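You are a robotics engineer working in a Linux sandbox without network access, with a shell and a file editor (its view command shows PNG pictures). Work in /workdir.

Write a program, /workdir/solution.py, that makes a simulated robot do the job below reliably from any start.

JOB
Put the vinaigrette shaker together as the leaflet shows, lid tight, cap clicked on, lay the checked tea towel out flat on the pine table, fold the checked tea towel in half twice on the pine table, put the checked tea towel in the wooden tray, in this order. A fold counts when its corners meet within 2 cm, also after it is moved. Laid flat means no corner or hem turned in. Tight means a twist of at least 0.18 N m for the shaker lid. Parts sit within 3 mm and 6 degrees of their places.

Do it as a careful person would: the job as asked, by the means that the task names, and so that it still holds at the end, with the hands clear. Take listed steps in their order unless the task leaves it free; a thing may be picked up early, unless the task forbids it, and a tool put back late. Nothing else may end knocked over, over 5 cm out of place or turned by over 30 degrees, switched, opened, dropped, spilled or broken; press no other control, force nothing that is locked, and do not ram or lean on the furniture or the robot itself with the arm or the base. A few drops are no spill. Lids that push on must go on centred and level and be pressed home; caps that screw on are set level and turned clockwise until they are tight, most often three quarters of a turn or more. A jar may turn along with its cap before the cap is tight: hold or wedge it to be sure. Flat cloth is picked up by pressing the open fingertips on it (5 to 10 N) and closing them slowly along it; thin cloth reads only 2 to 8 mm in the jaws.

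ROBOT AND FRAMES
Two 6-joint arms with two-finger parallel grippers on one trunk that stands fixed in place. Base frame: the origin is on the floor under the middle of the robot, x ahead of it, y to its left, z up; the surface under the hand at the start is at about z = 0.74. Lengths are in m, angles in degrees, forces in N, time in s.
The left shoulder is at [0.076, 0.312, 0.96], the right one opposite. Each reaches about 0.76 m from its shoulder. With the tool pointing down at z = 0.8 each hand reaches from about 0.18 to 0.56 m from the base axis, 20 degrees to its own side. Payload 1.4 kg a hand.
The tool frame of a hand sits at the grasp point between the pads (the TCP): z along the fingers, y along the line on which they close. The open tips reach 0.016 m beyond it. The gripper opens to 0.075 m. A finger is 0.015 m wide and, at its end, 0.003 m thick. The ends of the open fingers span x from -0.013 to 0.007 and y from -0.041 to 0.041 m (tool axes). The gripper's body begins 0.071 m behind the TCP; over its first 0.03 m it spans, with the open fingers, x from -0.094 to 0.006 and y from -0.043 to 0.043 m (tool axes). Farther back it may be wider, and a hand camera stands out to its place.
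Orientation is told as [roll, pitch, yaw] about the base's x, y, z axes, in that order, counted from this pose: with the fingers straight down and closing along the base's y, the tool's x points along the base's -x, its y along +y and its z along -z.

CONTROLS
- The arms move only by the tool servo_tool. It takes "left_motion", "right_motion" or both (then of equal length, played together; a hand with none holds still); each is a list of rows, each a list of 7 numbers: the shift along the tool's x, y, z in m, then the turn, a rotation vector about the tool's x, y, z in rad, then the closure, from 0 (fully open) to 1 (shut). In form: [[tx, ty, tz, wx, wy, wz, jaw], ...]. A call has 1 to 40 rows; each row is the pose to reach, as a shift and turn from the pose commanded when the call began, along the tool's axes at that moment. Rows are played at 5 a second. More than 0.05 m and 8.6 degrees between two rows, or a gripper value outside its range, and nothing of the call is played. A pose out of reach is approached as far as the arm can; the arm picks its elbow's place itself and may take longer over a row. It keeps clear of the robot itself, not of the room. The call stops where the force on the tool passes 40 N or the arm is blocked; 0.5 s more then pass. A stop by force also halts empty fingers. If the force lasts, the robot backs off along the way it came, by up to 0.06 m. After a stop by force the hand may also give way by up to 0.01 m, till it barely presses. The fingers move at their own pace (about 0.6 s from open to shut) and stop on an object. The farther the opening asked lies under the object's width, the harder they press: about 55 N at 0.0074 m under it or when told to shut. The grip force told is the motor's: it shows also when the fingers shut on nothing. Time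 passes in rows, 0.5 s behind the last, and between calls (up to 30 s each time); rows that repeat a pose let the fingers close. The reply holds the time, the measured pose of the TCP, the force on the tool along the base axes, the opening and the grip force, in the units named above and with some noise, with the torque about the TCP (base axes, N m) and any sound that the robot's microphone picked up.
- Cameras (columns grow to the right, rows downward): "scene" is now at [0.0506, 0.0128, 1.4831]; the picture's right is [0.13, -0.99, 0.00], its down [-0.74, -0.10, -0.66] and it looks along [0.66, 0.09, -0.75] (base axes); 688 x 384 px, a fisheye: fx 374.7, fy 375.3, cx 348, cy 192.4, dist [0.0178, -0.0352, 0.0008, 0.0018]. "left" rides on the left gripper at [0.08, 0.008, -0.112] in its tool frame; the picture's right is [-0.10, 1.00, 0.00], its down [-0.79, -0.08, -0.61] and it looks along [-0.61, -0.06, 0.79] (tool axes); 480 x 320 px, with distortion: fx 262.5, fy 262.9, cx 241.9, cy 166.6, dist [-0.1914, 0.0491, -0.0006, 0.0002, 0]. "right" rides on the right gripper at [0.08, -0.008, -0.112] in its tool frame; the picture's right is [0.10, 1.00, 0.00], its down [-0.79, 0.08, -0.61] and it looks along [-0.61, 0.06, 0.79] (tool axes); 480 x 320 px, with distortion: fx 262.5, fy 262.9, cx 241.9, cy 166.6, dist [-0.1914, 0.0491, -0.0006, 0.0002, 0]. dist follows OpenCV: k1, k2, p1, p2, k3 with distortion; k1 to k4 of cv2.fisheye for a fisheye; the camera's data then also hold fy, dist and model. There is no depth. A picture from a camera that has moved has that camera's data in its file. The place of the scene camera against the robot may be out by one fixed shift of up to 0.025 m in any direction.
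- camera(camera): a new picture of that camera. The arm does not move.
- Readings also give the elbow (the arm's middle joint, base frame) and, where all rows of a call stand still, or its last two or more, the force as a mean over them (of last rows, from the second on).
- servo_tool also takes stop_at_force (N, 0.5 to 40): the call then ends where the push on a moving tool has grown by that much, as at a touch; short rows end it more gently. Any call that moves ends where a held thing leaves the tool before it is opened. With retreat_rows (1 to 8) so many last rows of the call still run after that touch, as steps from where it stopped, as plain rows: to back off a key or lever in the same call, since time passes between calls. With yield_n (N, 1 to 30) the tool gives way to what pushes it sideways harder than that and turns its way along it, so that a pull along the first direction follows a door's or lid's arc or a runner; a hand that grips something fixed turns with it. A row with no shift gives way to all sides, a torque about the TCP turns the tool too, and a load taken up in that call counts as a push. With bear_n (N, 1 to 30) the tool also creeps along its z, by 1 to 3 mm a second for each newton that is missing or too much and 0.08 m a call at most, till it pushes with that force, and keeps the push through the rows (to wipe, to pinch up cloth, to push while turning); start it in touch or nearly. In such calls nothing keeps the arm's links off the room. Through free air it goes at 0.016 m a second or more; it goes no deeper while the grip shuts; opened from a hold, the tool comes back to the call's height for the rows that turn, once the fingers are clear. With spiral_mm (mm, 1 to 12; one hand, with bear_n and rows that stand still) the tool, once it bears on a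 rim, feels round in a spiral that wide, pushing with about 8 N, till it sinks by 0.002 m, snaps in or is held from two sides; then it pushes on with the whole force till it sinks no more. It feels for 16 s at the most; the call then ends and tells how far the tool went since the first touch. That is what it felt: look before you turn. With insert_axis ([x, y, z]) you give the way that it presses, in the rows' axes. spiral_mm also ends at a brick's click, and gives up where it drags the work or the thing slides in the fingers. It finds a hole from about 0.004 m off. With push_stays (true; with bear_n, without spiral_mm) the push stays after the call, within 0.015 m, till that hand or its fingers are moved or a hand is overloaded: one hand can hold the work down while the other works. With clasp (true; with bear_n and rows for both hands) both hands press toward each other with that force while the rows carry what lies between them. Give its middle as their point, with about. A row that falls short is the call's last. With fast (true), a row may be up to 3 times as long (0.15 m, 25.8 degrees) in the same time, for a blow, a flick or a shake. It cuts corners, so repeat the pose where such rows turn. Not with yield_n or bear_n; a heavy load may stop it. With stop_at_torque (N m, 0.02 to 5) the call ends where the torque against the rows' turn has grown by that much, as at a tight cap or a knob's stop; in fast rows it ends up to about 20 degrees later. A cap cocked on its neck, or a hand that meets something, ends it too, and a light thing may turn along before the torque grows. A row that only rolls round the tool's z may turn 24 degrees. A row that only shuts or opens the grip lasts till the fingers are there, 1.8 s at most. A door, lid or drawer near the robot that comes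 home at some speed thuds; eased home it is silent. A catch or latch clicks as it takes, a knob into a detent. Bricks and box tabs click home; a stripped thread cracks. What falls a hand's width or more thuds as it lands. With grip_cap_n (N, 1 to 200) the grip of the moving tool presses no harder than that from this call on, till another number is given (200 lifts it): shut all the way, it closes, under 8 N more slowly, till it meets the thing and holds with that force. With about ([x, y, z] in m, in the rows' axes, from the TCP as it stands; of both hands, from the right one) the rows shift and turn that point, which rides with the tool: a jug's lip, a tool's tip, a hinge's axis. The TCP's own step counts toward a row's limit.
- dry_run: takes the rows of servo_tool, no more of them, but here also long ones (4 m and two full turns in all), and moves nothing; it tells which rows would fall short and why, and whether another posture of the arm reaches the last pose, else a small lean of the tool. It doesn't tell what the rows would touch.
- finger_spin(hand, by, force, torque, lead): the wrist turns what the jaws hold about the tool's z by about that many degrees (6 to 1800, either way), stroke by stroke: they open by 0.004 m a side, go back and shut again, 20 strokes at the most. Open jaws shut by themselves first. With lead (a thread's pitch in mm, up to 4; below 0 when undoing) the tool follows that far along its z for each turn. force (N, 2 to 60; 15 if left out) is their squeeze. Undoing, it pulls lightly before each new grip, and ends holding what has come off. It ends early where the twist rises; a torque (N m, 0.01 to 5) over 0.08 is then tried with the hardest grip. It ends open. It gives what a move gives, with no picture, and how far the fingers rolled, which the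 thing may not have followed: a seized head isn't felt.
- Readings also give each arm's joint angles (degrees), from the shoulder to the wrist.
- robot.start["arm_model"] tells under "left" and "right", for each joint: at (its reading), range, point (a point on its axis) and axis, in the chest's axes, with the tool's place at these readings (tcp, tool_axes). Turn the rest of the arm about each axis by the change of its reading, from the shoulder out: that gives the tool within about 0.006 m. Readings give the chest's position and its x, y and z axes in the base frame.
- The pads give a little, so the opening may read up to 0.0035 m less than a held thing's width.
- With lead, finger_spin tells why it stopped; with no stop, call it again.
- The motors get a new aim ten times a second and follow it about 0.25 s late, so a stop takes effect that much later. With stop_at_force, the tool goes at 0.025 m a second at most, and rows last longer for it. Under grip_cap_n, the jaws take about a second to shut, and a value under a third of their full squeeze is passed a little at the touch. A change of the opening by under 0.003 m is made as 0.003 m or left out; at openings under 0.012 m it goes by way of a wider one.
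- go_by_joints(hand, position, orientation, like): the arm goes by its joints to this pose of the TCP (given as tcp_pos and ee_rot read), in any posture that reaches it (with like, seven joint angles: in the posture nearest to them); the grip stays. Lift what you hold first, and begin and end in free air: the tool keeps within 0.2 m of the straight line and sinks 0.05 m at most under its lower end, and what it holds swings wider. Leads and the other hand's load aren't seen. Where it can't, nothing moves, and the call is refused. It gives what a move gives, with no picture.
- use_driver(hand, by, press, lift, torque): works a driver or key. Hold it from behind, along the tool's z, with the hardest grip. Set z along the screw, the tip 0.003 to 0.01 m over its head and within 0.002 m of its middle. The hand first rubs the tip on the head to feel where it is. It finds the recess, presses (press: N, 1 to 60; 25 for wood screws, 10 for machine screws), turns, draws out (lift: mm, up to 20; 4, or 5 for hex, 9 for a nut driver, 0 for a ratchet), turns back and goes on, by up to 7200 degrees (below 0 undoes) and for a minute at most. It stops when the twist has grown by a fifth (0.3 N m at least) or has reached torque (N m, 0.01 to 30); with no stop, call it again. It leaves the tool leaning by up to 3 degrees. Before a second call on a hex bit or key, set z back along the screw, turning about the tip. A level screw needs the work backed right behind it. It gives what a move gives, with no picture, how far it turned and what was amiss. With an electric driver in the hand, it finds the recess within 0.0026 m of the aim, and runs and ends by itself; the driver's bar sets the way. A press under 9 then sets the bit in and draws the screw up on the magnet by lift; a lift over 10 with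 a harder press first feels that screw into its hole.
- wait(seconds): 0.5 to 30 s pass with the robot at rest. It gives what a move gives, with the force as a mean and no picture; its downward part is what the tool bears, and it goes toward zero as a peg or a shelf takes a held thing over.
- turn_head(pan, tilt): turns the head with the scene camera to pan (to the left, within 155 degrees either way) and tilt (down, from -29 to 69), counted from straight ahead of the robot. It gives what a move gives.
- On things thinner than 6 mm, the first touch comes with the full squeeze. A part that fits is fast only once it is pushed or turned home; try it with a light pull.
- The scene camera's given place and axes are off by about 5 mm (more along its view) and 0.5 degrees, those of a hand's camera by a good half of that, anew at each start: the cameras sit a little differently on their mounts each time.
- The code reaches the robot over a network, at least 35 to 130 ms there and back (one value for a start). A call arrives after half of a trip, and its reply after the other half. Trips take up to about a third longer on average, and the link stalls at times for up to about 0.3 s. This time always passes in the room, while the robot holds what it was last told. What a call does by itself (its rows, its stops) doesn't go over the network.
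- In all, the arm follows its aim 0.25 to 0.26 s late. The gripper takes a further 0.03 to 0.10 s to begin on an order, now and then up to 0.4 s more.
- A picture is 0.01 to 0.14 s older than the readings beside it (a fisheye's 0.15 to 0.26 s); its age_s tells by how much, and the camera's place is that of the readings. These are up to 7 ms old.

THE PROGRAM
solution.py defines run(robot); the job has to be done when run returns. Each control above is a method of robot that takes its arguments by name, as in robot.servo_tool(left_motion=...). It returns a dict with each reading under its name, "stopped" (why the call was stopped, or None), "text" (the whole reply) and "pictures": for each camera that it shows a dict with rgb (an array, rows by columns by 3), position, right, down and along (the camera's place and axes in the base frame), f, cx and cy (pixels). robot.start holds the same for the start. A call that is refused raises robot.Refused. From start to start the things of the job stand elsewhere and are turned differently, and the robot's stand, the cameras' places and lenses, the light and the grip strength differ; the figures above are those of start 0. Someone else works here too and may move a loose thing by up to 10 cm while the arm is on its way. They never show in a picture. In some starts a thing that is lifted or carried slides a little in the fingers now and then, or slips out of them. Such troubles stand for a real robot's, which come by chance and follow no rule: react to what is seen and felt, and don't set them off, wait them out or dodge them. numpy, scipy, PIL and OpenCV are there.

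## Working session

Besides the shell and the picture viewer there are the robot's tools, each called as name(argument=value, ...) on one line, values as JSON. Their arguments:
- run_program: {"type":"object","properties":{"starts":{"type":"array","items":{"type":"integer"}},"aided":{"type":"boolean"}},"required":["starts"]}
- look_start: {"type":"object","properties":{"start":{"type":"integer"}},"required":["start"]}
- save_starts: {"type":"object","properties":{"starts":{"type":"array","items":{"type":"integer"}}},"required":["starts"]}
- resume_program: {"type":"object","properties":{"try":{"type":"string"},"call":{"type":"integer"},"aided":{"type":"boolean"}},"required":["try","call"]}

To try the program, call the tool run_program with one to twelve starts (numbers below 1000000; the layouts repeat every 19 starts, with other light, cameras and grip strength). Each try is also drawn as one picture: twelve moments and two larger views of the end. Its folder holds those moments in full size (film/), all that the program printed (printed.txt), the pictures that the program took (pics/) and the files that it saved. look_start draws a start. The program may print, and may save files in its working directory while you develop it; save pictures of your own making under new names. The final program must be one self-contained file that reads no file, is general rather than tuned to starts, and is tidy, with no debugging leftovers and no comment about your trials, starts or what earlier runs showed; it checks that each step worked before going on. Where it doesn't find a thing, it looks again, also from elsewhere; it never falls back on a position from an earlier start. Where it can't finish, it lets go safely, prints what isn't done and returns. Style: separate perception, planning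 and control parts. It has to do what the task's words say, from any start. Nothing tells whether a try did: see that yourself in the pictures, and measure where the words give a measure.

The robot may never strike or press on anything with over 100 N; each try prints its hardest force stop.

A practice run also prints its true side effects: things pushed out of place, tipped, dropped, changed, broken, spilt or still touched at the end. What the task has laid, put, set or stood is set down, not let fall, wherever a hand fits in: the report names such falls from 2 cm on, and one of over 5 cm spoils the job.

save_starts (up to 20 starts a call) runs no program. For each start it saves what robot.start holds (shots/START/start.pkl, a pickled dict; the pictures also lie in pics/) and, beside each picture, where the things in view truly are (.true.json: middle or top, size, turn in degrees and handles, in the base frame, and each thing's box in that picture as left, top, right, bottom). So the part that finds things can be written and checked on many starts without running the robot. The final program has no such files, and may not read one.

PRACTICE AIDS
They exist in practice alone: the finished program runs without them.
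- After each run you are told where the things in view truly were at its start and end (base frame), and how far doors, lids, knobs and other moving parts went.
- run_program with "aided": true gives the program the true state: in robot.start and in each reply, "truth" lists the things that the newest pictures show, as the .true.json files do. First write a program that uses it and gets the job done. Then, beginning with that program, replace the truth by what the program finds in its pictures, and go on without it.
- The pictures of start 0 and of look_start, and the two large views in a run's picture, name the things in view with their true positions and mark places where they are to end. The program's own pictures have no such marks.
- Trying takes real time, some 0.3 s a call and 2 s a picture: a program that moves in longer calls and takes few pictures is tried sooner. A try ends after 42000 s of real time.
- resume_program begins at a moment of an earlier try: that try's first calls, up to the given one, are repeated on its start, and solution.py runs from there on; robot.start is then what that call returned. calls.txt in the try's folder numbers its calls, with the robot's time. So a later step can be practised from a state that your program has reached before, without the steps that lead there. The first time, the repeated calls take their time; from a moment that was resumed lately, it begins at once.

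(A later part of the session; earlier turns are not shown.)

run_program(starts=[4])

```text
start 4: the program ran to its end; ended at 14 s after 102 calls; force stops 0; side effects: none; picture: runs/011_start4/film.png
truly, at the start (base frame, m): vinaigrette shaker middle [0.57, 0.222, 0.767], turned 89.0 degrees; strainer insert middle [0.386, 0.317, 0.754], turned -179.0 degrees; shaker lid middle [0.357, 0.236, 0.766], turned 172.0 degrees; spout cap middle [0.298, 0.166, 0.755], turned 30.0 degrees; checked tea towel middle [0.369, -0.174, 0.766], its own corners [[0.394, -0.236, 0.741], [0.241, -0.13, 0.741], [0.279, -0.227, 0.749], [0.556, -0.156, 0.741]], 17% lying open; pine table top [0.535, -0.1, 0.74], turned -90.0 degrees; linen tray top [0.345, -0.468, 0.745], turned -90.0 degrees; prep board middle [0.355, 0.25, 0.743], turned -90.0 degrees
truly, at the end (base frame, m): vinaigrette shaker middle [0.57, 0.222, 0.767], turned 89.0 degrees; strainer insert middle [0.386, 0.317, 0.754], turned -179.0 degrees; shaker lid middle [0.357, 0.236, 0.766], turned 172.0 degrees; spout cap middle [0.298, 0.166, 0.755], turned 30.0 degrees; checked tea towel middle [0.369, -0.174, 0.766], its own corners [[0.394, -0.236, 0.741], [0.241, -0.13, 0.741], [0.279, -0.227, 0.749], [0.556, -0.156, 0.741]], 17% lying open; pine table top [0.535, -0.1, 0.74], turned -90.0 degrees; linen tray top [0.345, -0.468, 0.745], turned -90.0 degrees; wooden tray middle [0.345, -0.468, 0.755], turned -90.0 degrees; prep board middle [0.355, 0.25, 0.743], turned -90.0 degrees
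0 -0.42 0.16B 0.16B 0.16B   -     -  
0 -0.34 0.20B 0.18B 0.20B 0.18B 0.13B
0 -0.26 0.20B 0.20B 0.21B 0.19B 0.13B
0 -0.18 0.17B 0.16B 0.16B   -     -  
0 -0.08 0.16B 0.16B 0.16B   -     -  
45 -0.42 0.20B 0.20B 0.19B 0.12B   -  
45 -0.34 0.20B 0.20B 0.19B 0.17B 0.16B
45 -0.26 0.21B 0.20B 0.19B 0.16B 0.12B
45 -0.18 0.21B 0.20B 0.19B 0.14B   -  
45 -0.08 0.21B 0.20B 0.19B   -     -  
90 -0.42 0.22B 0.22B 0.20B 0.19j 0.19j
90 -0.34 0.22B 0.22B 0.20B 0.18B 0.17B
90 -0.26 0.22B 0.22B 0.20B 0.17B 0.16B
90 -0.18 0.22B 0.22B 0.20B   -     -  
90 -0.08 0.22B 0.22B 0.20B   -     -  
-45 -0.42 0.18B 0.15B 0.17B 0.14B   -  
-45 -0.34 0.20B 0.20B 0.19B 0.17B 0.13B
-45 -0.26 0.20B 0.20B 0.19B 0.17B 0.16B
-45 -0.18 0.20B 0.20B 0.19B 0.12B   -  
-45 -0.08 0.20B 0.20B 0.19B   -     -  
every row is in reach
```

```bash
cd /workdir; tail -2 runs/010_start4/calls.txt; cat > dev/ortho.py <<'EOF'
import sys; sys.path.insert(0,'dev')
from cam import *; import mont
def view(f,x0=0.14,x1=0.66,y0=-0.42,y1=0.22,res=0.001,z=0.742):
    im=np.ascontiguousarray(load(f).ortho(x0,x1,y0,y1,res,z))
    for x in np.arange(0.2,x1,0.1): cv2.putText(im,f'{x:.1f}-',(0,int((x1-x)/res)+4),0,0.4,(0,0,255),1)
    for y in np.arange(-0.6,y1,0.1): cv2.putText(im,f'|{y:.1f}',(int((y1-y)/res)-1,12),0,0.4,(0,0,255),1)
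    return im
if __name__=='__main__':
    mont.mont([view(f) for f in sys.argv[1:]],'view/a.png',3)
EOF
python3 dev/ortho.py runs/010_start4/pics/063_scene.png
```

```text
48 91.3 s servo_tool
49 91.3 s camera
```

View /workdir/view/a.png

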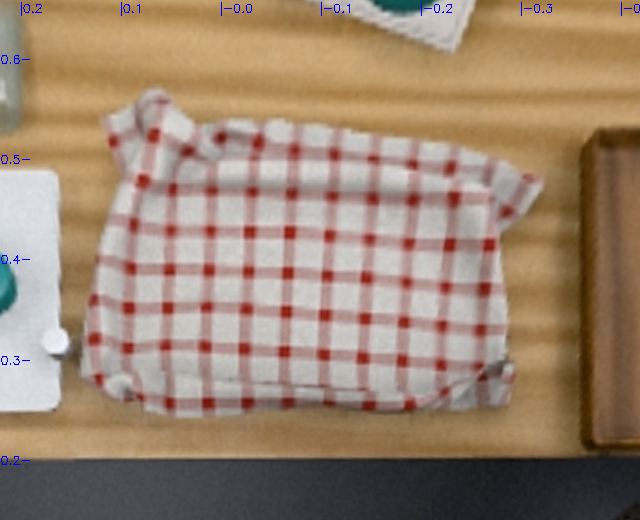

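```bash
cd /workdir; python3 - <<'EOF'
s=open('dev/base2.py').read()
s=s.replace("""    b.move(h,pp-[0,0,0.004],RR,jaw=1,n=n,hold=2); o=b.r[h+'_opening']""","""    if pics>1:
        b.cam(h); b.move(h,pp-[0,0,0.004],RR,jaw=(1+b.jaw[h])/2,n=n//2); b.cam(h); n=n//2
    b.move(h,pp-[0,0,0.004],RR,jaw=1,n=n,hold=2); o=b.r[h+'_opening']""")
s+="""
def U(a): return V(np.cos(np.radians(a)),np.sin(np.radians(a)),0)
"""
open('dev/base2.py','w').write(s)
EOF
cat dev/base2.py - > solution.py <<'EOF'
def run(robot):
    b=Bot(robot); b.cam('scene'); C=b.corners(); b.verbose=False
    a=pinch(b,'right',C[0]-U(-80)*0.018,-80,0.055,8,pics=2,n=10,lift=0.03)
    c=pinch(b,'left',C[1]-U(40)*0.018,35,0.055,8,pics=2,n=10,lift=0.03)
    b.cam('scene'); C=b.corners()
    b.save()
EOF
```

```text
(no output)
```

resume_program(try="010_start4", call=49, aided=true)

```text
start 4: the program ran to its end; ended at 135 s after 30 calls; force stops 0; side effects: checked towel is still touched; picture: runs/012_start4/film.png
truly, at the start (base frame, m): vinaigrette shaker middle [0.57, 0.222, 0.767], turned 89.0 degrees; strainer insert middle [0.386, 0.317, 0.754], turned -179.0 degrees; shaker lid middle [0.357, 0.236, 0.766], turned 172.0 degrees; spout cap middle [0.298, 0.166, 0.755], turned 30.0 degrees; checked tea towel middle [0.369, -0.174, 0.766], its own corners [[0.394, -0.236, 0.741], [0.241, -0.13, 0.741], [0.279, -0.227, 0.749], [0.556, -0.156, 0.741]], 17% lying open; pine table top [0.535, -0.1, 0.74], turned -90.0 degrees; linen tray top [0.345, -0.468, 0.745], turned -90.0 degrees; prep board middle [0.355, 0.25, 0.743], turned -90.0 degrees
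truly, at the end (base frame, m): vinaigrette shaker middle [0.57, 0.222, 0.767], turned 89.0 degrees; shaker lid middle [0.357, 0.236, 0.766], turned 172.0 degrees; spout cap middle [0.298, 0.166, 0.755], turned 30.0 degrees; checked tea towel middle [0.37, -0.072, 0.748], its own corners [[0.458, -0.317, 0.765], [0.511, 0.146, 0.743], [0.291, 0.094, 0.741], [0.263, -0.259, 0.791]], 65% lying open; pine table top [0.535, -0.1, 0.74], turned -90.0 degrees; linen tray top [0.345, -0.468, 0.745], turned -90.0 degrees; prep board middle [0.355, 0.25, 0.743], turned -90.0 degrees; wooden tray middle [0.345, -0.468, 0.755], turned -90.0 degrees; shaker leaflet middle [0.751, -0.065, 0.873], turned -111.0 degrees
towel [[0.463, -0.317, 0.743], [0.527, 0.125, 0.742], [0.291, 0.094, 0.741], [0.263, -0.259, 0.791]] 0.65 0.791
   settle [21.4, 10.4, 3.2, 2.1, 1.2]
15 pinch right [ 0.46  -0.299] lean 0 [-3. -3. -1.] [1.5, -1.2, 10.1] 0.0023 0.0023
   settle [21.5, 7.1, 2.8, 5.9, 6.2]
29 pinch left [0.513 0.113] lean 0 [-3.  1.  2.] [0.8, -0.8, 8.9] 0.0 0.0
towel [[0.458, -0.317, 0.765], [0.511, 0.146, 0.743], [0.291, 0.094, 0.741], [0.263, -0.259, 0.791]] 0.65 0.791
real 148
```

```bash
cd /workdir; P=runs/012_start4/pics; python3 dev/mont.py $(ls $P/*_right.png | tail -5) $(ls $P/*_left.png | tail -5) -c 5 -s 1.2 -r --crop 90 20 390 220
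```

```text
(no output)
```

View /workdir/view/a.png

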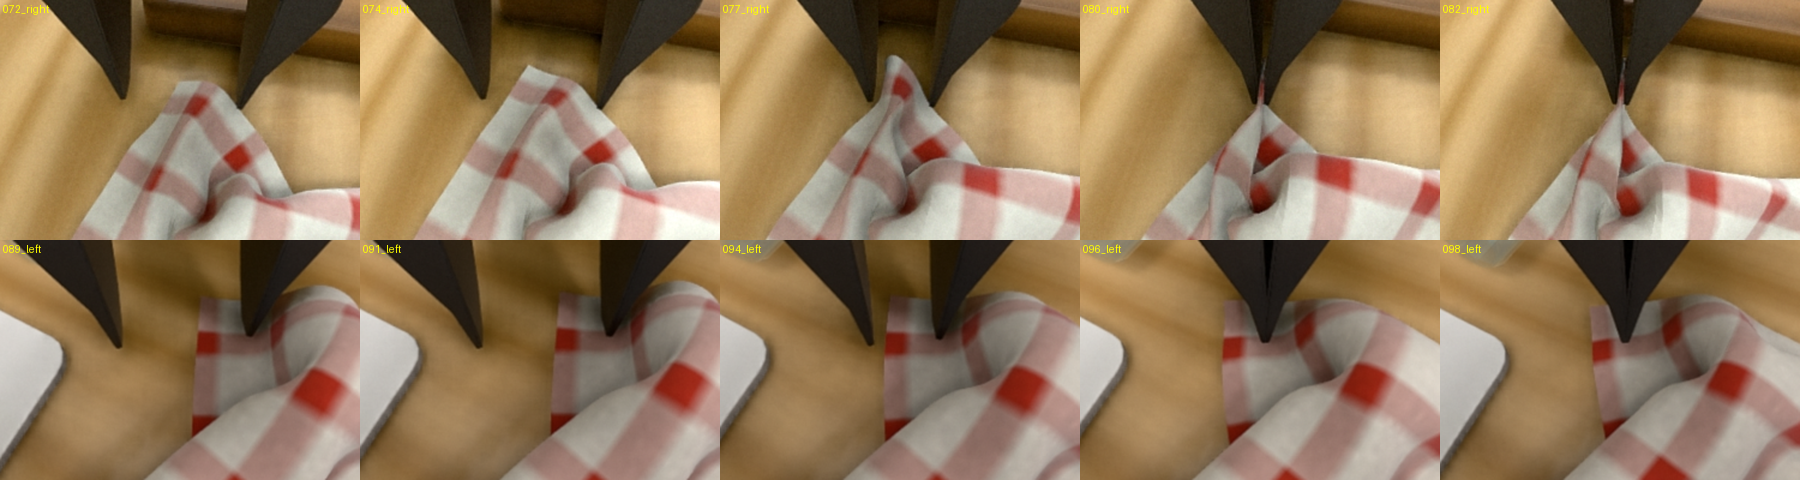

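```bash
cd /workdir; cat dev/base2.py - > solution.py <<'EOF'
def run(robot):
    b=Bot(robot); b.verbose=False; b.park(); b.head(0,58); b.wait(0.5); b.cam('scene')
    rng=np.random.default_rng(1); t=V(0.355,0.25,0.747)
    for h in BASE:
        P=[]
        while len(P)<22:
            p=V(rng.uniform(0.24,0.55),rng.uniform(-0.25,0.6),rng.uniform(0.92,1.1))
            a=az(h,p); R=tool(a+rng.uniform(-110,110),rng.uniform(0,70 if h=='right' else 45),a)
            c=p+R@[0.08,0,-0.112]; d=R.T@(t-c); n=np.linalg.norm(d); d/=n
            if margin(h,p,R)>8 and abs(d[1])<0.4 and -0.5<d[0]<-0.1 and d[2]>0 and n<0.55 and np.hypot(*(p[:2]-BASE[h]))>0.25: P.append((a,p,R))
        P.sort(key=lambda x:x[0]*-SIDE[h])
        for a,p,R in P:
            m=(p+b.cmd[h][0])/2; m[2]=max(m[2],1.0)
            path(b,{h:[(m,None),(p,R)]}); b.wait(1); b.cam(h)
        path(b,{h:[([0.3,0.3*SIDE[h],1.05],None)]}); b.park(h)
    b.save()
EOF
```

```text
(no output)
```

run_program(starts=[3,4,17,22,23,36])

```text
start 3: the program ran to its end; ended at 318 s after 140 calls; force stops 0; side effects: none; picture: runs/013_start3/film.png
truly, at the start (base frame, m): vinaigrette shaker middle [0.383, 0.075, 0.8], turned 28.0 degrees; strainer insert middle [0.372, 0.317, 0.754], turned -95.0 degrees; shaker lid middle [0.294, 0.274, 0.766], turned 91.0 degrees; spout cap middle [0.286, 0.131, 0.748], turned -99.0 degrees; checked tea towel middle [0.397, -0.12, 0.766], its own corners [[0.423, -0.182, 0.741], [0.279, -0.088, 0.741], [0.319, -0.183, 0.746], [0.595, -0.111, 0.741]], 15% lying open; pine table top [0.535, -0.1, 0.74], turned -90.0 degrees; linen tray top [0.35, -0.468, 0.745], turned -90.0 degrees; prep board middle [0.355, 0.25, 0.743], turned -90.0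 degrees; wooden tray middle [0.35, -0.468, 0.755], turned -90.0 degrees
truly, at the end (base frame, m): vinaigrette shaker middle [0.383, 0.075, 0.8], turned 28.0 degrees; strainer insert middle [0.372, 0.317, 0.754], turned -95.0 degrees; shaker lid middle [0.294, 0.274, 0.766], turned 91.0 degrees; spout cap middle [0.286, 0.131, 0.748], turned -99.0 degrees; checked tea towel middle [0.397, -0.12, 0.766], its own corners [[0.423, -0.182, 0.741], [0.279, -0.088, 0.741], [0.319, -0.183, 0.746], [0.595, -0.111, 0.741]], 15% lying open; pine table top [0.535, -0.1, 0.74], turned -90.0 degrees; linen tray top [0.35, -0.468, 0.745], turned -90.0 degrees; wooden tray middle [0.35, -0.468, 0.755], turned -90.0 degrees; prep board middle [0.355, 0.25, 0.743], turned -90.0 degrees
real 235

start 4: the program ran to its end; ended at 321 s after 140 calls; force stops 0; side effects: none; picture: runs/013_start4/film.png
truly, at the start (base frame, m): vinaigrette shaker middle [0.57, 0.222, 0.767], turned 89.0 degrees; strainer insert middle [0.386, 0.317, 0.754], turned -179.0 degrees; shaker lid middle [0.357, 0.236, 0.766], turned 172.0 degrees; spout cap middle [0.298, 0.166, 0.755], turned 30.0 degrees; checked tea towel middle [0.369, -0.174, 0.766], its own corners [[0.394, -0.236, 0.741], [0.241, -0.13, 0.741], [0.279, -0.227, 0.749], [0.556, -0.156, 0.741]], 17% lying open; pine table top [0.535, -0.1, 0.74], turned -90.0 degrees; linen tray top [0.345, -0.468, 0.745], turned -90.0 degrees; prep board middle [0.355, 0.25, 0.743], turned -90.0 degrees
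truly, at the end (base frame, m): vinaigrette shaker middle [0.57, 0.222, 0.767], turned 89.0 degrees; strainer insert middle [0.386, 0.317, 0.754], turned -179.0 degrees; shaker lid middle [0.357, 0.236, 0.766], turned 172.0 degrees; spout cap middle [0.298, 0.166, 0.755], turned 30.0 degrees; checked tea towel middle [0.369, -0.174, 0.766], its own corners [[0.394, -0.236, 0.741], [0.241, -0.13, 0.741], [0.279, -0.227, 0.749], [0.556, -0.156, 0.741]], 17% lying open; pine table top [0.535, -0.1, 0.74], turned -90.0 degrees; linen tray top [0.345, -0.468, 0.745], turned -90.0 degrees; wooden tray middle [0.345, -0.468, 0.755], turned -90.0 degrees; prep board middle [0.355, 0.25, 0.743], turned -90.0 degrees
real 236

start 17: the program ran to its end; ended at 319 s after 140 calls; force stops 0; side effects: none; picture: runs/013_start17/film.png
truly, at the start (base frame, m): vinaigrette shaker middle [0.412, 0.078, 0.767], turned -9.0 degrees; strainer insert middle [0.419, 0.279, 0.754], turned 81.0 degrees; shaker lid middle [0.32, 0.309, 0.766], turned -132.0 degrees; spout cap middle [0.344, 0.199, 0.755], turned 171.0 degrees; checked tea towel middle [0.355, -0.07, 0.765], its own corners [[0.375, -0.129, 0.741], [0.243, -0.02, 0.741], [0.276, -0.127, 0.746], [0.555, -0.071, 0.741]], 18% lying open; pine table top [0.535, -0.1, 0.74], turned -90.0 degrees; linen tray top [0.349, -0.45, 0.745], turned -76.0 degrees; prep board middle [0.355, 0.25, 0.743], turned -90.0 degrees; wooden tray middle [0.349, -0.45, 0.755], turned -76.0 degrees
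truly, at the end (base frame, m): vinaigrette shaker middle [0.412, 0.078, 0.767], turned -9.0 degrees; strainer insert middle [0.419, 0.279, 0.754], turned 81.0 degrees; shaker lid middle [0.32, 0.309, 0.766], turned -132.0 degrees; spout cap middle [0.344, 0.199, 0.755], turned 171.0 degrees; checked tea towel middle [0.355, -0.07, 0.765], its own corners [[0.375, -0.129, 0.741], [0.243, -0.02, 0.741], [0.276, -0.127, 0.746], [0.555, -0.071, 0.741]], 18% lying open; pine table top [0.535, -0.1, 0.74], turned -90.0 degrees; linen tray top [0.349, -0.45, 0.745], turned -76.0 degrees; wooden tray middle [0.349, -0.45, 0.755], turned -76.0 degrees; prep board middle [0.355, 0.25, 0.743], turned -90.0 degrees
real 240

start 22: the program ran to its end; ended at 320 s after 140 calls; force stops 0; side effects: none; picture: runs/013_start22/film.png
truly, at the start (base frame, m): vinaigrette shaker middle [0.383, 0.075, 0.8], turned 28.0 degrees; strainer insert middle [0.372, 0.317, 0.754], turned -95.0 degrees; shaker lid middle [0.294, 0.274, 0.766], turned 91.0 degrees; spout cap middle [0.286, 0.131, 0.748], turned -99.0 degrees; checked tea towel middle [0.397, -0.12, 0.766], its own corners [[0.423, -0.182, 0.741], [0.279, -0.088, 0.741], [0.319, -0.183, 0.746], [0.595, -0.111, 0.741]], 15% lying open; pine table top [0.535, -0.1, 0.74], turned -90.0 degrees; linen tray top [0.35, -0.468, 0.745], turned -90.0 degrees; prep board middle [0.355, 0.25, 0.743], turned -90.0 degrees; wooden tray middle [0.35, -0.468, 0.755], turned -90.0 degrees
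truly, at the end (base frame, m): vinaigrette shaker middle [0.383, 0.075, 0.8], turned 28.0 degrees; strainer insert middle [0.372, 0.317, 0.754], turned -95.0 degrees; shaker lid middle [0.294, 0.274, 0.766], turned 91.0 degrees; spout cap middle [0.286, 0.131, 0.748], turned -99.0 degrees; checked tea towel middle [0.397, -0.12, 0.766], its own corners [[0.423, -0.182, 0.741], [0.279, -0.088, 0.741], [0.319, -0.183, 0.746], [0.595, -0.111, 0.741]], 15% lying open; pine table top [0.535, -0.1, 0.74], turned -90.0 degrees; linen tray top [0.35, -0.468, 0.745], turned -90.0 degrees; wooden tray middle [0.35, -0.468, 0.755], turned -90.0 degrees; prep board middle [0.355, 0.25, 0.743], turned -90.0 degrees
real 235

start 23: the program ran to its end; ended at 318 s after 140 calls; force stops 0; side effects: none; picture: runs/013_start23/film.png
truly, at the start (base frame, m): vinaigrette shaker middle [0.57, 0.222, 0.767], turned 89.0 degrees; strainer insert middle [0.386, 0.317, 0.754], turned -179.0 degrees; shaker lid middle [0.357, 0.236, 0.766], turned 172.0 degrees; spout cap middle [0.298, 0.166, 0.755], turned 30.0 degrees; checked tea towel middle [0.369, -0.174, 0.766], its own corners [[0.394, -0.236, 0.741], [0.241, -0.13, 0.741], [0.279, -0.227, 0.749], [0.556, -0.156, 0.741]], 17% lying open; pine table top [0.535, -0.1, 0.74], turned -90.0 degrees; linen tray top [0.345, -0.468, 0.745], turned -90.0 degrees; prep board middle [0.355, 0.25, 0.743], turned -90.0 degrees
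truly, at the end (base frame, m): vinaigrette shaker middle [0.57, 0.222, 0.767], turned 89.0 degrees; strainer insert middle [0.386, 0.317, 0.754], turned -179.0 degrees; shaker lid middle [0.357, 0.236, 0.766], turned 172.0 degrees; spout cap middle [0.298, 0.166, 0.755], turned 30.0 degrees; checked tea towel middle [0.369, -0.174, 0.766], its own corners [[0.394, -0.236, 0.741], [0.241, -0.13, 0.741], [0.279, -0.227, 0.749], [0.556, -0.156, 0.741]], 17% lying open; pine table top [0.535, -0.1, 0.74], turned -90.0 degrees; linen tray top [0.345, -0.468, 0.745], turned -90.0 degrees; wooden tray middle [0.345, -0.468, 0.755], turned -90.0 degrees; prep board middle [0.355, 0.25, 0.743], turned -90.0 degrees
real 237

start 36: the program ran to its end; ended at 324 s after 140 calls; force stops 0; side effects: none; picture: runs/013_start36/film.png
truly, at the start (base frame, m): vinaigrette shaker middle [0.412, 0.078, 0.767], turned -9.0 degrees; strainer insert middle [0.419, 0.279, 0.754], turned 81.0 degrees; shaker lid middle [0.32, 0.309, 0.766], turned -132.0 degrees; spout cap middle [0.344, 0.199, 0.755], turned 171.0 degrees; checked tea towel middle [0.355, -0.07, 0.765], its own corners [[0.375, -0.129, 0.741], [0.243, -0.02, 0.741], [0.276, -0.127, 0.746], [0.555, -0.071, 0.741]], 18% lying open; pine table top [0.535, -0.1, 0.74], turned -90.0 degrees; linen tray top [0.349, -0.45, 0.745], turned -76.0 degrees; prep board middle [0.355, 0.25, 0.743], turned -90.0 degrees; wooden tray middle [0.349, -0.45, 0.755], turned -76.0 degrees
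truly, at the end (base frame, m): vinaigrette shaker middle [0.412, 0.078, 0.767], turned -9.0 degrees; strainer insert middle [0.419, 0.279, 0.754], turned 81.0 degrees; shaker lid middle [0.32, 0.309, 0.766], turned -132.0 degrees; spout cap middle [0.344, 0.199, 0.755], turned 171.0 degrees; checked tea towel middle [0.355, -0.07, 0.765], its own corners [[0.375, -0.129, 0.741], [0.243, -0.02, 0.741], [0.276, -0.127, 0.746], [0.555, -0.071, 0.741]], 18% lying open; pine table top [0.535, -0.1, 0.74], turned -90.0 degrees; linen tray top [0.349, -0.45, 0.745], turned -76.0 degrees; wooden tray middle [0.349, -0.45, 0.755], turned -76.0 degrees; prep board middle [0.355, 0.25, 0.743], turned -90.0 degrees
real 238
```

```bash
cd /workdir; ls -l --time-style=full-iso runs/013_start*/{solution.py,log.pkl} | awk '{print $7,$9}' | cut -c1-8,19- | tr '\n' ' '; cat > dev/t6.py <<'EOF'
import sys; sys.path.insert(0,'dev')
exec(open('dev/base2.py').read())
from cam import *
from scipy.optimize import least_squares
from scipy.ndimage import map_coordinates
def edgepts(c):
    im=cv2.GaussianBlur(c.rgb.astype(np.float32),(0,0),0.8)
    s=im[...,2]/(im[...,0]+4)
    white=(s>0.7)&(s<1.25)&(im[...,0]>60); wood=(s<0.55)&(im[...,0]>50)
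    e=white&(cv2.erode(white.astype(np.uint8),np.ones((3,3)))==0)&(cv2.dilate(wood.astype(np.uint8),np.ones((5,5)))>0)&(cv2.dilate((im.max(2)<40).astype(np.uint8),np.ones((9,9)))==0)
    uv=np.argwhere(e)[:,::-1].astype(float)
    b=im[...,2]; gx,gy=cv2.Sobel(b,5,1,0),cv2.Sobel(b,5,0,1); g=np.stack([gx[e],gy[e]],1); g/=np.linalg.norm(g,axis=1)[:,None]+1e-9
    t=np.arange(-4,4.1,0.25); pr=map_coordinates(s,[uv[:,1,None]+g[:,1,None]*t,uv[:,0,None]+g[:,0,None]*t],order=1,mode='nearest')
    d=np.maximum(np.diff(pr,axis=1),0)**2; off=(d*(t[1:]-.125)).sum(1)/(d.sum(1)+1e-12); uv+=g*off[:,None]
    return uv
def fitboard(c,tcp,ctr=(0.355,0.25)):
    rl=c.rays_local(edgepts(c))
    def dist(x,rl):
        dR=rv(x[3:]); R=dR@c.R; p=tcp+x[:3]+dR@(c.pos-tcp); d=rl@R.T; out=[]; d[:,2]=np.minimum(d[:,2],-0.01)
        for z in (0.7405,0.7465):
            t=(z-p[2])/d[:,2]; P=p+d*t[:,None]; q=np.abs(P[:,:2]-ctr)-[0.12-0.012,0.085-0.012]
            out.append((np.linalg.norm(np.maximum(q,0),axis=1)+np.minimum(q.max(1),0)-0.012)/t*262)
        return np.minimum(*out)
    rl=rl[abs(dist(np.zeros(6),rl))<35]
    if len(rl)<100: return None
    res=lambda x,w: np.r_[dist(x,rl),x[:3]*w,x[3:]*2]
    x=np.zeros(6)
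    for f,w in ((10,1000),(3,300),(0.7,20)): x=least_squares(res,x,args=(w,),loss='cauchy',f_scale=f).x
    r=least_squares(res,x,args=(20,),loss='cauchy',f_scale=0.7); sd=np.sqrt(np.diag(np.linalg.inv(r.jac.T@r.jac)))
    return r.x,sd,(abs(r.fun)<0.7).sum()
D={}
for s in (3,4,17,22,23,36):
    L=pickle.load(open(f'runs/013_start{s}/log.pkl','rb'))
    for i,(n,a,r,cmd,pics) in enumerate(L):
        if 'time' in r: last=r
        if n=='camera' and a['camera']!='scene':
            h=a['camera']; c=Cam(pics[h]); p,R=V(*last[h+'_tcp_pos']),rpy2R(last[h+'_ee_rot'])
            f=fitboard(c,p)
            if f is None or f[2]<200 or f[1][3:].max()>0.012: continue
            q=ik(h,p,R); D.setdefault((s,h),[]).append((q,p,R,*f))
            if s==22: print(h[0],q.round().astype(int),(f[0][:3]*1000).round().astype(int),np.degrees(f[0][3:]).round(1),np.degrees(f[1][3:]).max().round(1))
pickle.dump(D,open('dev/err.pkl','wb'))
EOF
python3 dev/t6.py
```

```text
19:58:22 runs/013_start17/log.pkl 19:54:20 runs/013_start17/solution.py 19:58:17 runs/013_start22/log.pkl 19:54:20 runs/013_start22/solution.py 19:58:19 runs/013_start23/log.pkl 19:54:20 runs/013_start23/solution.py 19:58:16 runs/013_start3/log.pkl 19:54:20 runs/013_start3/solution.py 19:58:19 runs/013_start36/log.pkl 19:54:20 runs/013_start36/solution.py 19:58:17 runs/013_start4/log.pkl 19:54:19 runs/013_start4/solution.py l [ 13  -3 115  52  -1   3] [-2 -8  0] [0.  2.9 1.2] 0.4
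l [  3 -20 134  37   3  28] [-7 -4 -3] [0.3 2.8 1.5] 0.2
l [  3  -3 112  55   1  28] [-4 -4  1] [0.9 3.3 1.1] 0.2
l [  0  -7 118  46   1  27] [-9 -6 -1] [1.1 2.6 1.7] 0.5
l [-5  0 89 75  3 90] [-8  7 -2] [1.3 2.9 1.3] 0.5
l [-16  -5 123  43   4  98] [-6  7 -1] [2.6 2.3 1.1] 0.3
l [-16  -6  95  77   3  71] [-7  7  0] [2.3 2.6 1.2] 0.4
l [-16  15  87  74   0  54] [-7  5  3] [2.2 2.4 1.1] 0.5
l [ -6   4 106  69   0 -82] [ 7 -2  0] [2.2 2.3 0.5] 0.3
l [-12   7 100  68   0 -35] [-1 -2  2] [1.7 1.9 0.4] 0.3
l [ -8  -5 117  58  -2 -99] [ 8  1 -1] [2.2 2.3 0.9] 0.3
l [-11   6  95  77  -1 -58] [ 4 -3  1] [2.  2.1 0.5] 0.3
l [ -4 -41 141  39 -13 -87] [ 7  1 -4] [0.7 2.7 1.8] 0.3
l [-18  20  80  77   0 -56] [ 4 -4  1] [2.5 1.9 0.6] 0.3
l [-19  -4 114  57  -3 -85] [ 7 -1 -2] [2.6 2.  0.9] 0.2
l [-22   0 108  52  -4 -76] [ 5 -3 -3] [2.7 1.9 1. ] 0.3
l [-23   5  90  72  -2 -81] [ 6 -2 -3] [3.  1.7 0.9] 0.3
r [ 52   4 107  20  -6 -60] [-3 -2 -4] [ 1.  -0.7  0.2] 0.3
r [ 53  13 107  11  -6 -66] [-3 -2 -4] [ 0.8 -0.6  0.4] 0.3
r [ 51  19 101  24  -2 -28] [-2 -2 -5] [ 1.2 -0.5  0.3] 0.2
r [ 56  26  75  44  -4 -70] [-2 -1 -6] [ 0.9 -0.2  0.4] 0.3
r [ 61  -3 103  37  -7 -95] [-3 -1 -5] [ 0.8 -0.3  0.4] 0.4
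r [ 59  28  67  59  -2 -59] [-3  0 -6] [ 1.  -0.1  0.3] 0.2
r [ 57  -6 123  22  -1 -12] [-1 -1 -6] [ 1.4 -0.5  0.5] 0.3
r [ 62  15 100  32  -5 -87] [-6  0 -5] [ 0.9 -0.5  0.5] 0.2
r [ 63 -15 131  21  -4 -33] [-1 -2 -4] [ 1.2 -0.3  0.7] 0.3
r [ 59  13  78  71  -1 -13] [ 2 -1 -6] [ 1.4 -0.   0.3] 0.3
r [ 48  -3 145 -18   8  99] [-15  -2   3] [-0.5 -2.5 -0.2] 0.5
r [ 62  16  80  53  -1 -23] [ 0 -1 -5] [1.2 0.1 0.5] 0.2
r [61 20 67 62  1  9] [ 4 -2 -3] [1.1 0.2 0.9] 0.3
r [ 70   8 120   8  -4 -37] [-2 -2 -6] [ 1.1 -0.4  0.5] 0.2
r [ 62   8 118   7   3  29] [-3 -3  1] [ 0.5 -0.5  1.2] 0.2
r [61 27 83 36  4 70] [-6  2 -3] [ 0.1 -0.9  0.6] 0.2
r [63 31 78 52  1 35] [-3  1 -4] [ 0.7 -0.4  0.7] 0.1
r [62 42 63 55  1 75] [-4  3 -5] [ 0.  -0.9  0.4] 0.2
```

```bash
cd /workdir; cat > dev/t7.py <<'EOF'
exec(open('dev/base2.py').read())
from scipy.optimize import least_squares
D=pickle.load(open('dev/err.pkl','rb'))
def grav(h,q):
    p,R,P,A=fk(h,q,True); w=P[5]
    M=[(1.2,(P[1]+P[2])/2,2),(1.0,(P[2]+P[3])/2,3),(0.45,(P[3]+w)/2,4),(0.4,w,5),(0.7,w+R[:,2]*0.08,6)]
    return np.array([sum(A[j]@np.cross(c-P[j],[0,0,-9.8*m]) for m,c,k in M if k>j) for j in range(6)])
def model(x,h,q,kind,g):
    p0,R0_=fk(h,q)
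    dq=x[:6].copy()
    if 'g' in kind: dq=dq+g*np.r_[0,x[12:15],0,0]
    p,R=fk(h,q+dq)
    if 'b' in kind: p=p+x[15:18]/1000
    if 'r' in kind: R=rv([0,0,np.radians(q[0])])@rv(np.radians(x[18:21]))@rv([0,0,-np.radians(q[0])])@R
    if 'R' in kind: R=rv(np.radians(x[18:21]))@R
    cam=V(0.08,0.008*SIDE[h],-0.112); Rm=rv(np.radians(x[9:12]))
    p=p+R@(x[6:9]/1000+cam-Rm@cam); R=R@Rm
    return p-p0,lg(R@R0_.T)
for kind in ('','g','gb','gr','gR','gbr'):
  out=[]
  for (s,h),d in D.items():
    G=[grav(h,e[0]) for e in d]
    def res(x,raw=False):
        o=[]
        for (q,p,R,m,sd,n),g in zip(d,G):
            dp,dr=model(x,h,q,kind,g); e=np.r_[(dp-m[:3])*1000,np.degrees(dr-m[3:])]
            o.append(e if raw else e/np.r_[[1.2]*3,[0.25]*3])
        return np.array(o) if raw else np.r_[np.ravel(o),x/np.r_[[3]*6,[4]*3,[.4]*3,[1]*3,[5]*3,[3]*3]]
    x=least_squares(res,np.zeros(21),loss='soft_l1').x; r=res(x,True); out.append(1.48*np.median(abs(r),0))
    if kind in('g',): print(s,h,len(d),'dq',x[:6].round(1),'cam',x[6:9].round(1),x[9:12].round(1),'g',x[12:15].round(2),out[-1].round(1))
  print(kind,np.mean(out,0))
EOF
python3 dev/t7.py
```

```text
 [1.388 1.537 1.722 0.355 0.246 0.287]
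3 left 16 dq [-0.4  2.7 -7.7  3.2  1.8 -1.4] cam [ 0.1 -1.8 -0.6] [-0.1 -0.1  0. ] g [-0.08  1.   -1.01] [1.3 1.  0.8 0.3 0.2 0.3]
3 right 18 dq [ 0.2 -2.5  0.6 -1.8  0.2 -0.2] cam [ 2.6 -0.8 -0.2] [ 0.1 -0.6  0. ] g [0.12 0.3  0.12] [0.9 1.5 1.4 0.4 0.2 0.2]
4 left 15 dq [ 0.1  3.2 -8.4  4.1  0.1  3.7] cam [-5.9  0.7 10.9] [-0.2 -0.2  0. ] g [-0.13  1.08 -1.34] [1.2 0.7 0.7 0.3 0.3 0.3]
4 right 18 dq [ 0.5 -0.8  2.5 -1.7 -0.7  4.3] cam [ 8.   1.8 -9.7] [ 0.2 -0.5  0. ] g [ 0.09 -0.19  0.4 ] [2.  0.9 1.4 0.4 0.4 0.2]
17 left 18 dq [-0.6 -1.5  1.6 -1.5  1.5 -1.6] cam [ 1.4 -1.4 -1.9] [-0.  -0.1  0. ] g [ 0.09 -0.09  0.49] [0.6 0.9 0.9 0.2 0.1 0.3]
17 right 14 dq [ 2.2 -3.3  1.9 -6.5 -1.5  0. ] cam [ 2.9  1.1 -0.4] [-0.2  0.2 -0. ] g [ 0.16  0.28 -0.26] [1.7 2.3 1.9 0.7 0.3 0.3]
22 left 17 dq [-0.4  3.  -7.3  3.   1.9 -1.1] cam [ 2.1 -6.3 -2.2] [ 0.4 -0.1  0.1] g [-0.11  0.96 -1.21] [0.9 1.5 1.  0.3 0.2 0.3]
22 right 18 dq [ 0.2 -1.8  0.5 -2.   0.2 -0.2] cam [1.4 0.3 2. ] [-0.1 -0.2 -0. ] g [ 0.09  0.35 -0.3 ] [1.9 1.1 1.6 0.3 0.2 0.2]
23 left 20 dq [ 0.1  3.5 -7.6  4.2 -0.   3.9] cam [0.3 2.4 1.9] [-0.1  0.1 -0. ] g [-0.13  0.85 -0.85] [1.3 1.9 1.1 0.4 0.5 0.3]
23 right 19 dq [ 0.2 -1.6  2.  -1.9 -0.3  3.7] cam [ 5.   0.9 -3.8] [-0.  -0.2  0. ] g [0.11 0.08 0.11] [2.  1.1 1.5 0.3 0.3 0.3]
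36 left 17 dq [-0.5 -1.4  0.7 -0.8  1.5 -1.8] cam [-1.6  2.   6.5] [-0.1 -0.1 -0.1] g [ 0.1  -0.05  0.54] [1.  2.  0.6 0.3 0.2 0.3]
36 right 15 dq [ 2.1 -4.5  1.1 -6.3 -1.1  0.2] cam [ 4.   2.6 -4.6] [-0.1  0.1 -0. ] g [0.22 0.38 0.61] [1.3 4.  1.8 0.5 0.4 0.4]
g [1.348 1.579 1.223 0.354 0.271 0.28 ]
gb [1.403 1.322 1.212 0.321 0.218 0.29 ]
gr [1.338 1.652 1.162 0.286 0.269 0.251]
gR [1.324 1.605 1.122 0.287 0.295 0.271]
gbr [1.257 1.262 1.018 0.291 0.232 0.257]
```

```bash
cd /workdir; cat > dev/t8.py <<'EOF'
import sys; sys.path.insert(0,'dev')
exec(open('dev/base2.py').read())
from cam import *
exec(open('dev/t7.py').read().split('def model')[0].split('\n',3)[3])
from scipy.optimize import least_squares
for s in (3,22,4,17):
    L=pickle.load(open(f'runs/013_start{s}/log.pkl','rb')); 
    for H in BASE:
        X=[]
        for i,(n,a,r,cmd,pics) in enumerate(L):
            if n=='wait' and L[i-1][0]=='servo_tool' and i>3:
                h='left' if 'left_motion' in L[i-1][1] else 'right'
                if h!=H: continue
                rows=np.array(L[i-1][1][h+'_motion']); p0,Rc=L[i-2][3][h]
                Q=[ik(h,p0+Rc@w[:3],Rc@rv(w[3:6])) for w in rows[-4:]]
                if any(x is None for x in Q): continue
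                q=ik(h,V(*r[h+'_tcp_pos']),rpy2R(r[h+'_ee_rot'])); X.append((Q[-1]-q,Q[-1]-Q[0],grav(h,q)))
        X=np.array(X); o=[]
        for j in range(6):
            m=abs(X[:,1,j])>2.5; sg=np.sign(X[m,1,j]); g=abs(X[m,2,j])
            A=np.c_[sg,np.ones(m.sum())]; k=np.linalg.lstsq(A,X[m,0,j],rcond=None)[0]
            o.append(f'{k[0]:.2f}{k[1]:+.2f}({np.std(X[m,0,j]-A@k):.2f})')
            if j==1: A=np.c_[sg,sg*g,g]; k2=np.linalg.lstsq(A,X[m,0,j],rcond=None)[0]; e=f' J2 {k2} {np.std(X[m,0,j]-A@k2):.2f} g{g.min():.1f}-{g.max():.1f}'
        print(s,H[0],*o,e)
def tips(c,h):
    g=cv2.GaussianBlur(c.rgb.astype(np.float32).max(2),(0,0),0.7); out=[]
    for sy in (-1,1):
        u,v=c.proj_local(RM[h].T@(V(0.007,sy*0.039,0.016)-PM[h])).astype(int)
        w=g[v-28:v+28,u-28:u+28]; W=cv2.resize(w,None,fx=4,fy=4,interpolation=cv2.INTER_LINEAR)
        thr=(np.percentile(w,3)+np.percentile(w[:14],30))/2
        n,l,st,_=cv2.connectedComponentsWithStats((W<thr).astype(np.uint8)); k=1+np.argmax(st[1:,4]); y,x=np.nonzero(l==k); m=y<y.min()+8
        out.append([u-28+(x[m].mean()+.5)/4-.5,v-28+(y.min())/4-.5])
    return np.array(out)
for s in (3,4,17,22,23,36):
    L=pickle.load(open(f'runs/013_start{s}/log.pkl','rb')); RM={};PM={};T={}
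    for i,(n,a,r,cmd,pics) in enumerate(L):
        if 'time' in r: last=r
        if n=='camera' and a['camera']!='scene':
            h=a['camera']; c=Cam(pics[h]); p,R=V(*last[h+'_tcp_pos']),rpy2R(last[h+'_ee_rot']); RM[h]=R.T@c.R; PM[h]=R.T@(c.pos-p)
            try: T.setdefault(h,[]).append(tips(c,h))
            except Exception: pass
    for h in BASE:
        t=np.median(T[h],0); P=np.array([[0.007,-0.039,0.016],[0.007,0.039,0.016]])
        r=least_squares(lambda x:(c.proj_local((P-PM[h]-x/1000)@RM[h])-t).ravel(),np.zeros(3))
        print(s,h,r.x.round(1),r.fun.round(1),np.median(abs(T[h]-t),0).ravel().round(1))
EOF
python3 dev/t8.py
```

```text
3 l 0.22-0.22(0.14) 0.54-0.54(0.23) 0.40+0.40(0.17) 0.38-0.38(0.16) 0.57+0.57(0.00) 0.79-0.01(0.12)  J2 [ 0.311  0.08  -0.08 ] 0.12 g0.6-6.2
3 r 0.16+0.16(0.00) 1.16-0.33(0.28) 0.48+0.48(0.20) 0.54-0.54(0.26) 0.72-0.01(0.10) 0.70-0.08(0.10)  J2 [ 0.406  0.103 -0.04 ] 0.18 g3.9-9.7
22 l 0.17-0.17(0.09) 0.57-0.57(0.24) 0.42+0.42(0.16) 0.39-0.39(0.20) 0.39+0.39(0.00) 0.69-0.18(0.19)  J2 [ 0.361  0.081 -0.081] 0.13 g0.6-6.2
22 r 0.20+0.20(0.00) 1.10-0.36(0.33) 0.42+0.42(0.22) 0.48-0.48(0.22) 0.69+0.02(0.13) 0.75-0.01(0.12)  J2 [ 0.305  0.108 -0.045] 0.23 g3.9-9.7
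4 l 0.25-0.25(0.20) 0.56-0.56(0.23) 0.43+0.43(0.14) 0.41-0.41(0.14) 0.54+0.54(0.00) 0.84-0.04(0.14)  J2 [ 0.428  0.073 -0.073] 0.13 g0.7-6.2
4 r 0.25+0.25(0.00) 1.31-0.15(0.34) 0.47+0.47(0.13) 0.51-0.51(0.15) 0.76-0.08(0.03) 0.89+0.07(0.10)  J2 [ 0.289  0.142 -0.012] 0.24 g3.9-9.7
17 l 0.19-0.19(0.26) 0.51-0.51(0.30) 0.51+0.51(0.19) 0.42-0.42(0.19) 0.50+0.50(0.00) 0.73-0.07(0.17)  J2 [ 0.06  0.1  -0.1 ] 0.17 g0.6-6.2
17 r 0.25+0.25(0.00) 1.26-0.17(0.33) 0.47+0.47(0.32) 0.60-0.60(0.28) 0.46+0.18(0.10) 0.83+0.05(0.14)  J2 [ 0.309  0.133 -0.015] 0.25 g3.9-9.7
3 left [ 0.8 -0.7 -1.9] [ 0.   0.1 -0.  -0.1] [0.  0.2 0.  0.1]
3 right [-1.4  0.  -1.4] [-0.   0.1  0.  -0.1] [0.  0.1 0.1 0.2]
4 left [-3.8  2.2  8.5] [-0.  -0.2  0.   0.2] [0.1 0.1 0.1 0.2]
4 right [ 4.4  2.  -6. ] [-0.   0.1  0.  -0.1] [0.1 0.1 0.1 0.2]
17 left [ 1.3 -1.6 -0.7] [-0.  -0.1  0.   0.1] [0.1 0.2 0.1 0.2]
17 right [1.4 0.3 4.7] [-0.   0.2  0.  -0.2] [0.1 0.2 0.1 0.1]
22 left [ 2.6 -6.4 -1.8] [ 0.   0.2 -0.  -0.2] [0.1 0.  0.1 0.1]
22 right [-1.3  0.1  2.9] [ 0.  -0.2 -0.   0.3] [0.1 0.1 0.1 0.4]
23 left [ 1.5  3.1 -1. ] [-0.  -0.2  0.   0.2] [0.1 0.2 0.  0.2]
23 right [ 2.3  1.1 -1.1] [-0.   0.2  0.  -0.2] [0.1 0.2 0.1 0.4]
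36 left [-2.1  2.   6.1] [ 0.   0.1 -0.  -0.1] [0.1 0.2 0.1 0.2]
36 right [ 1.8  2.6 -3.1] [ 0.  -0.2 -0.   0.2] [0.1 0.1 0.1 0.1]
```

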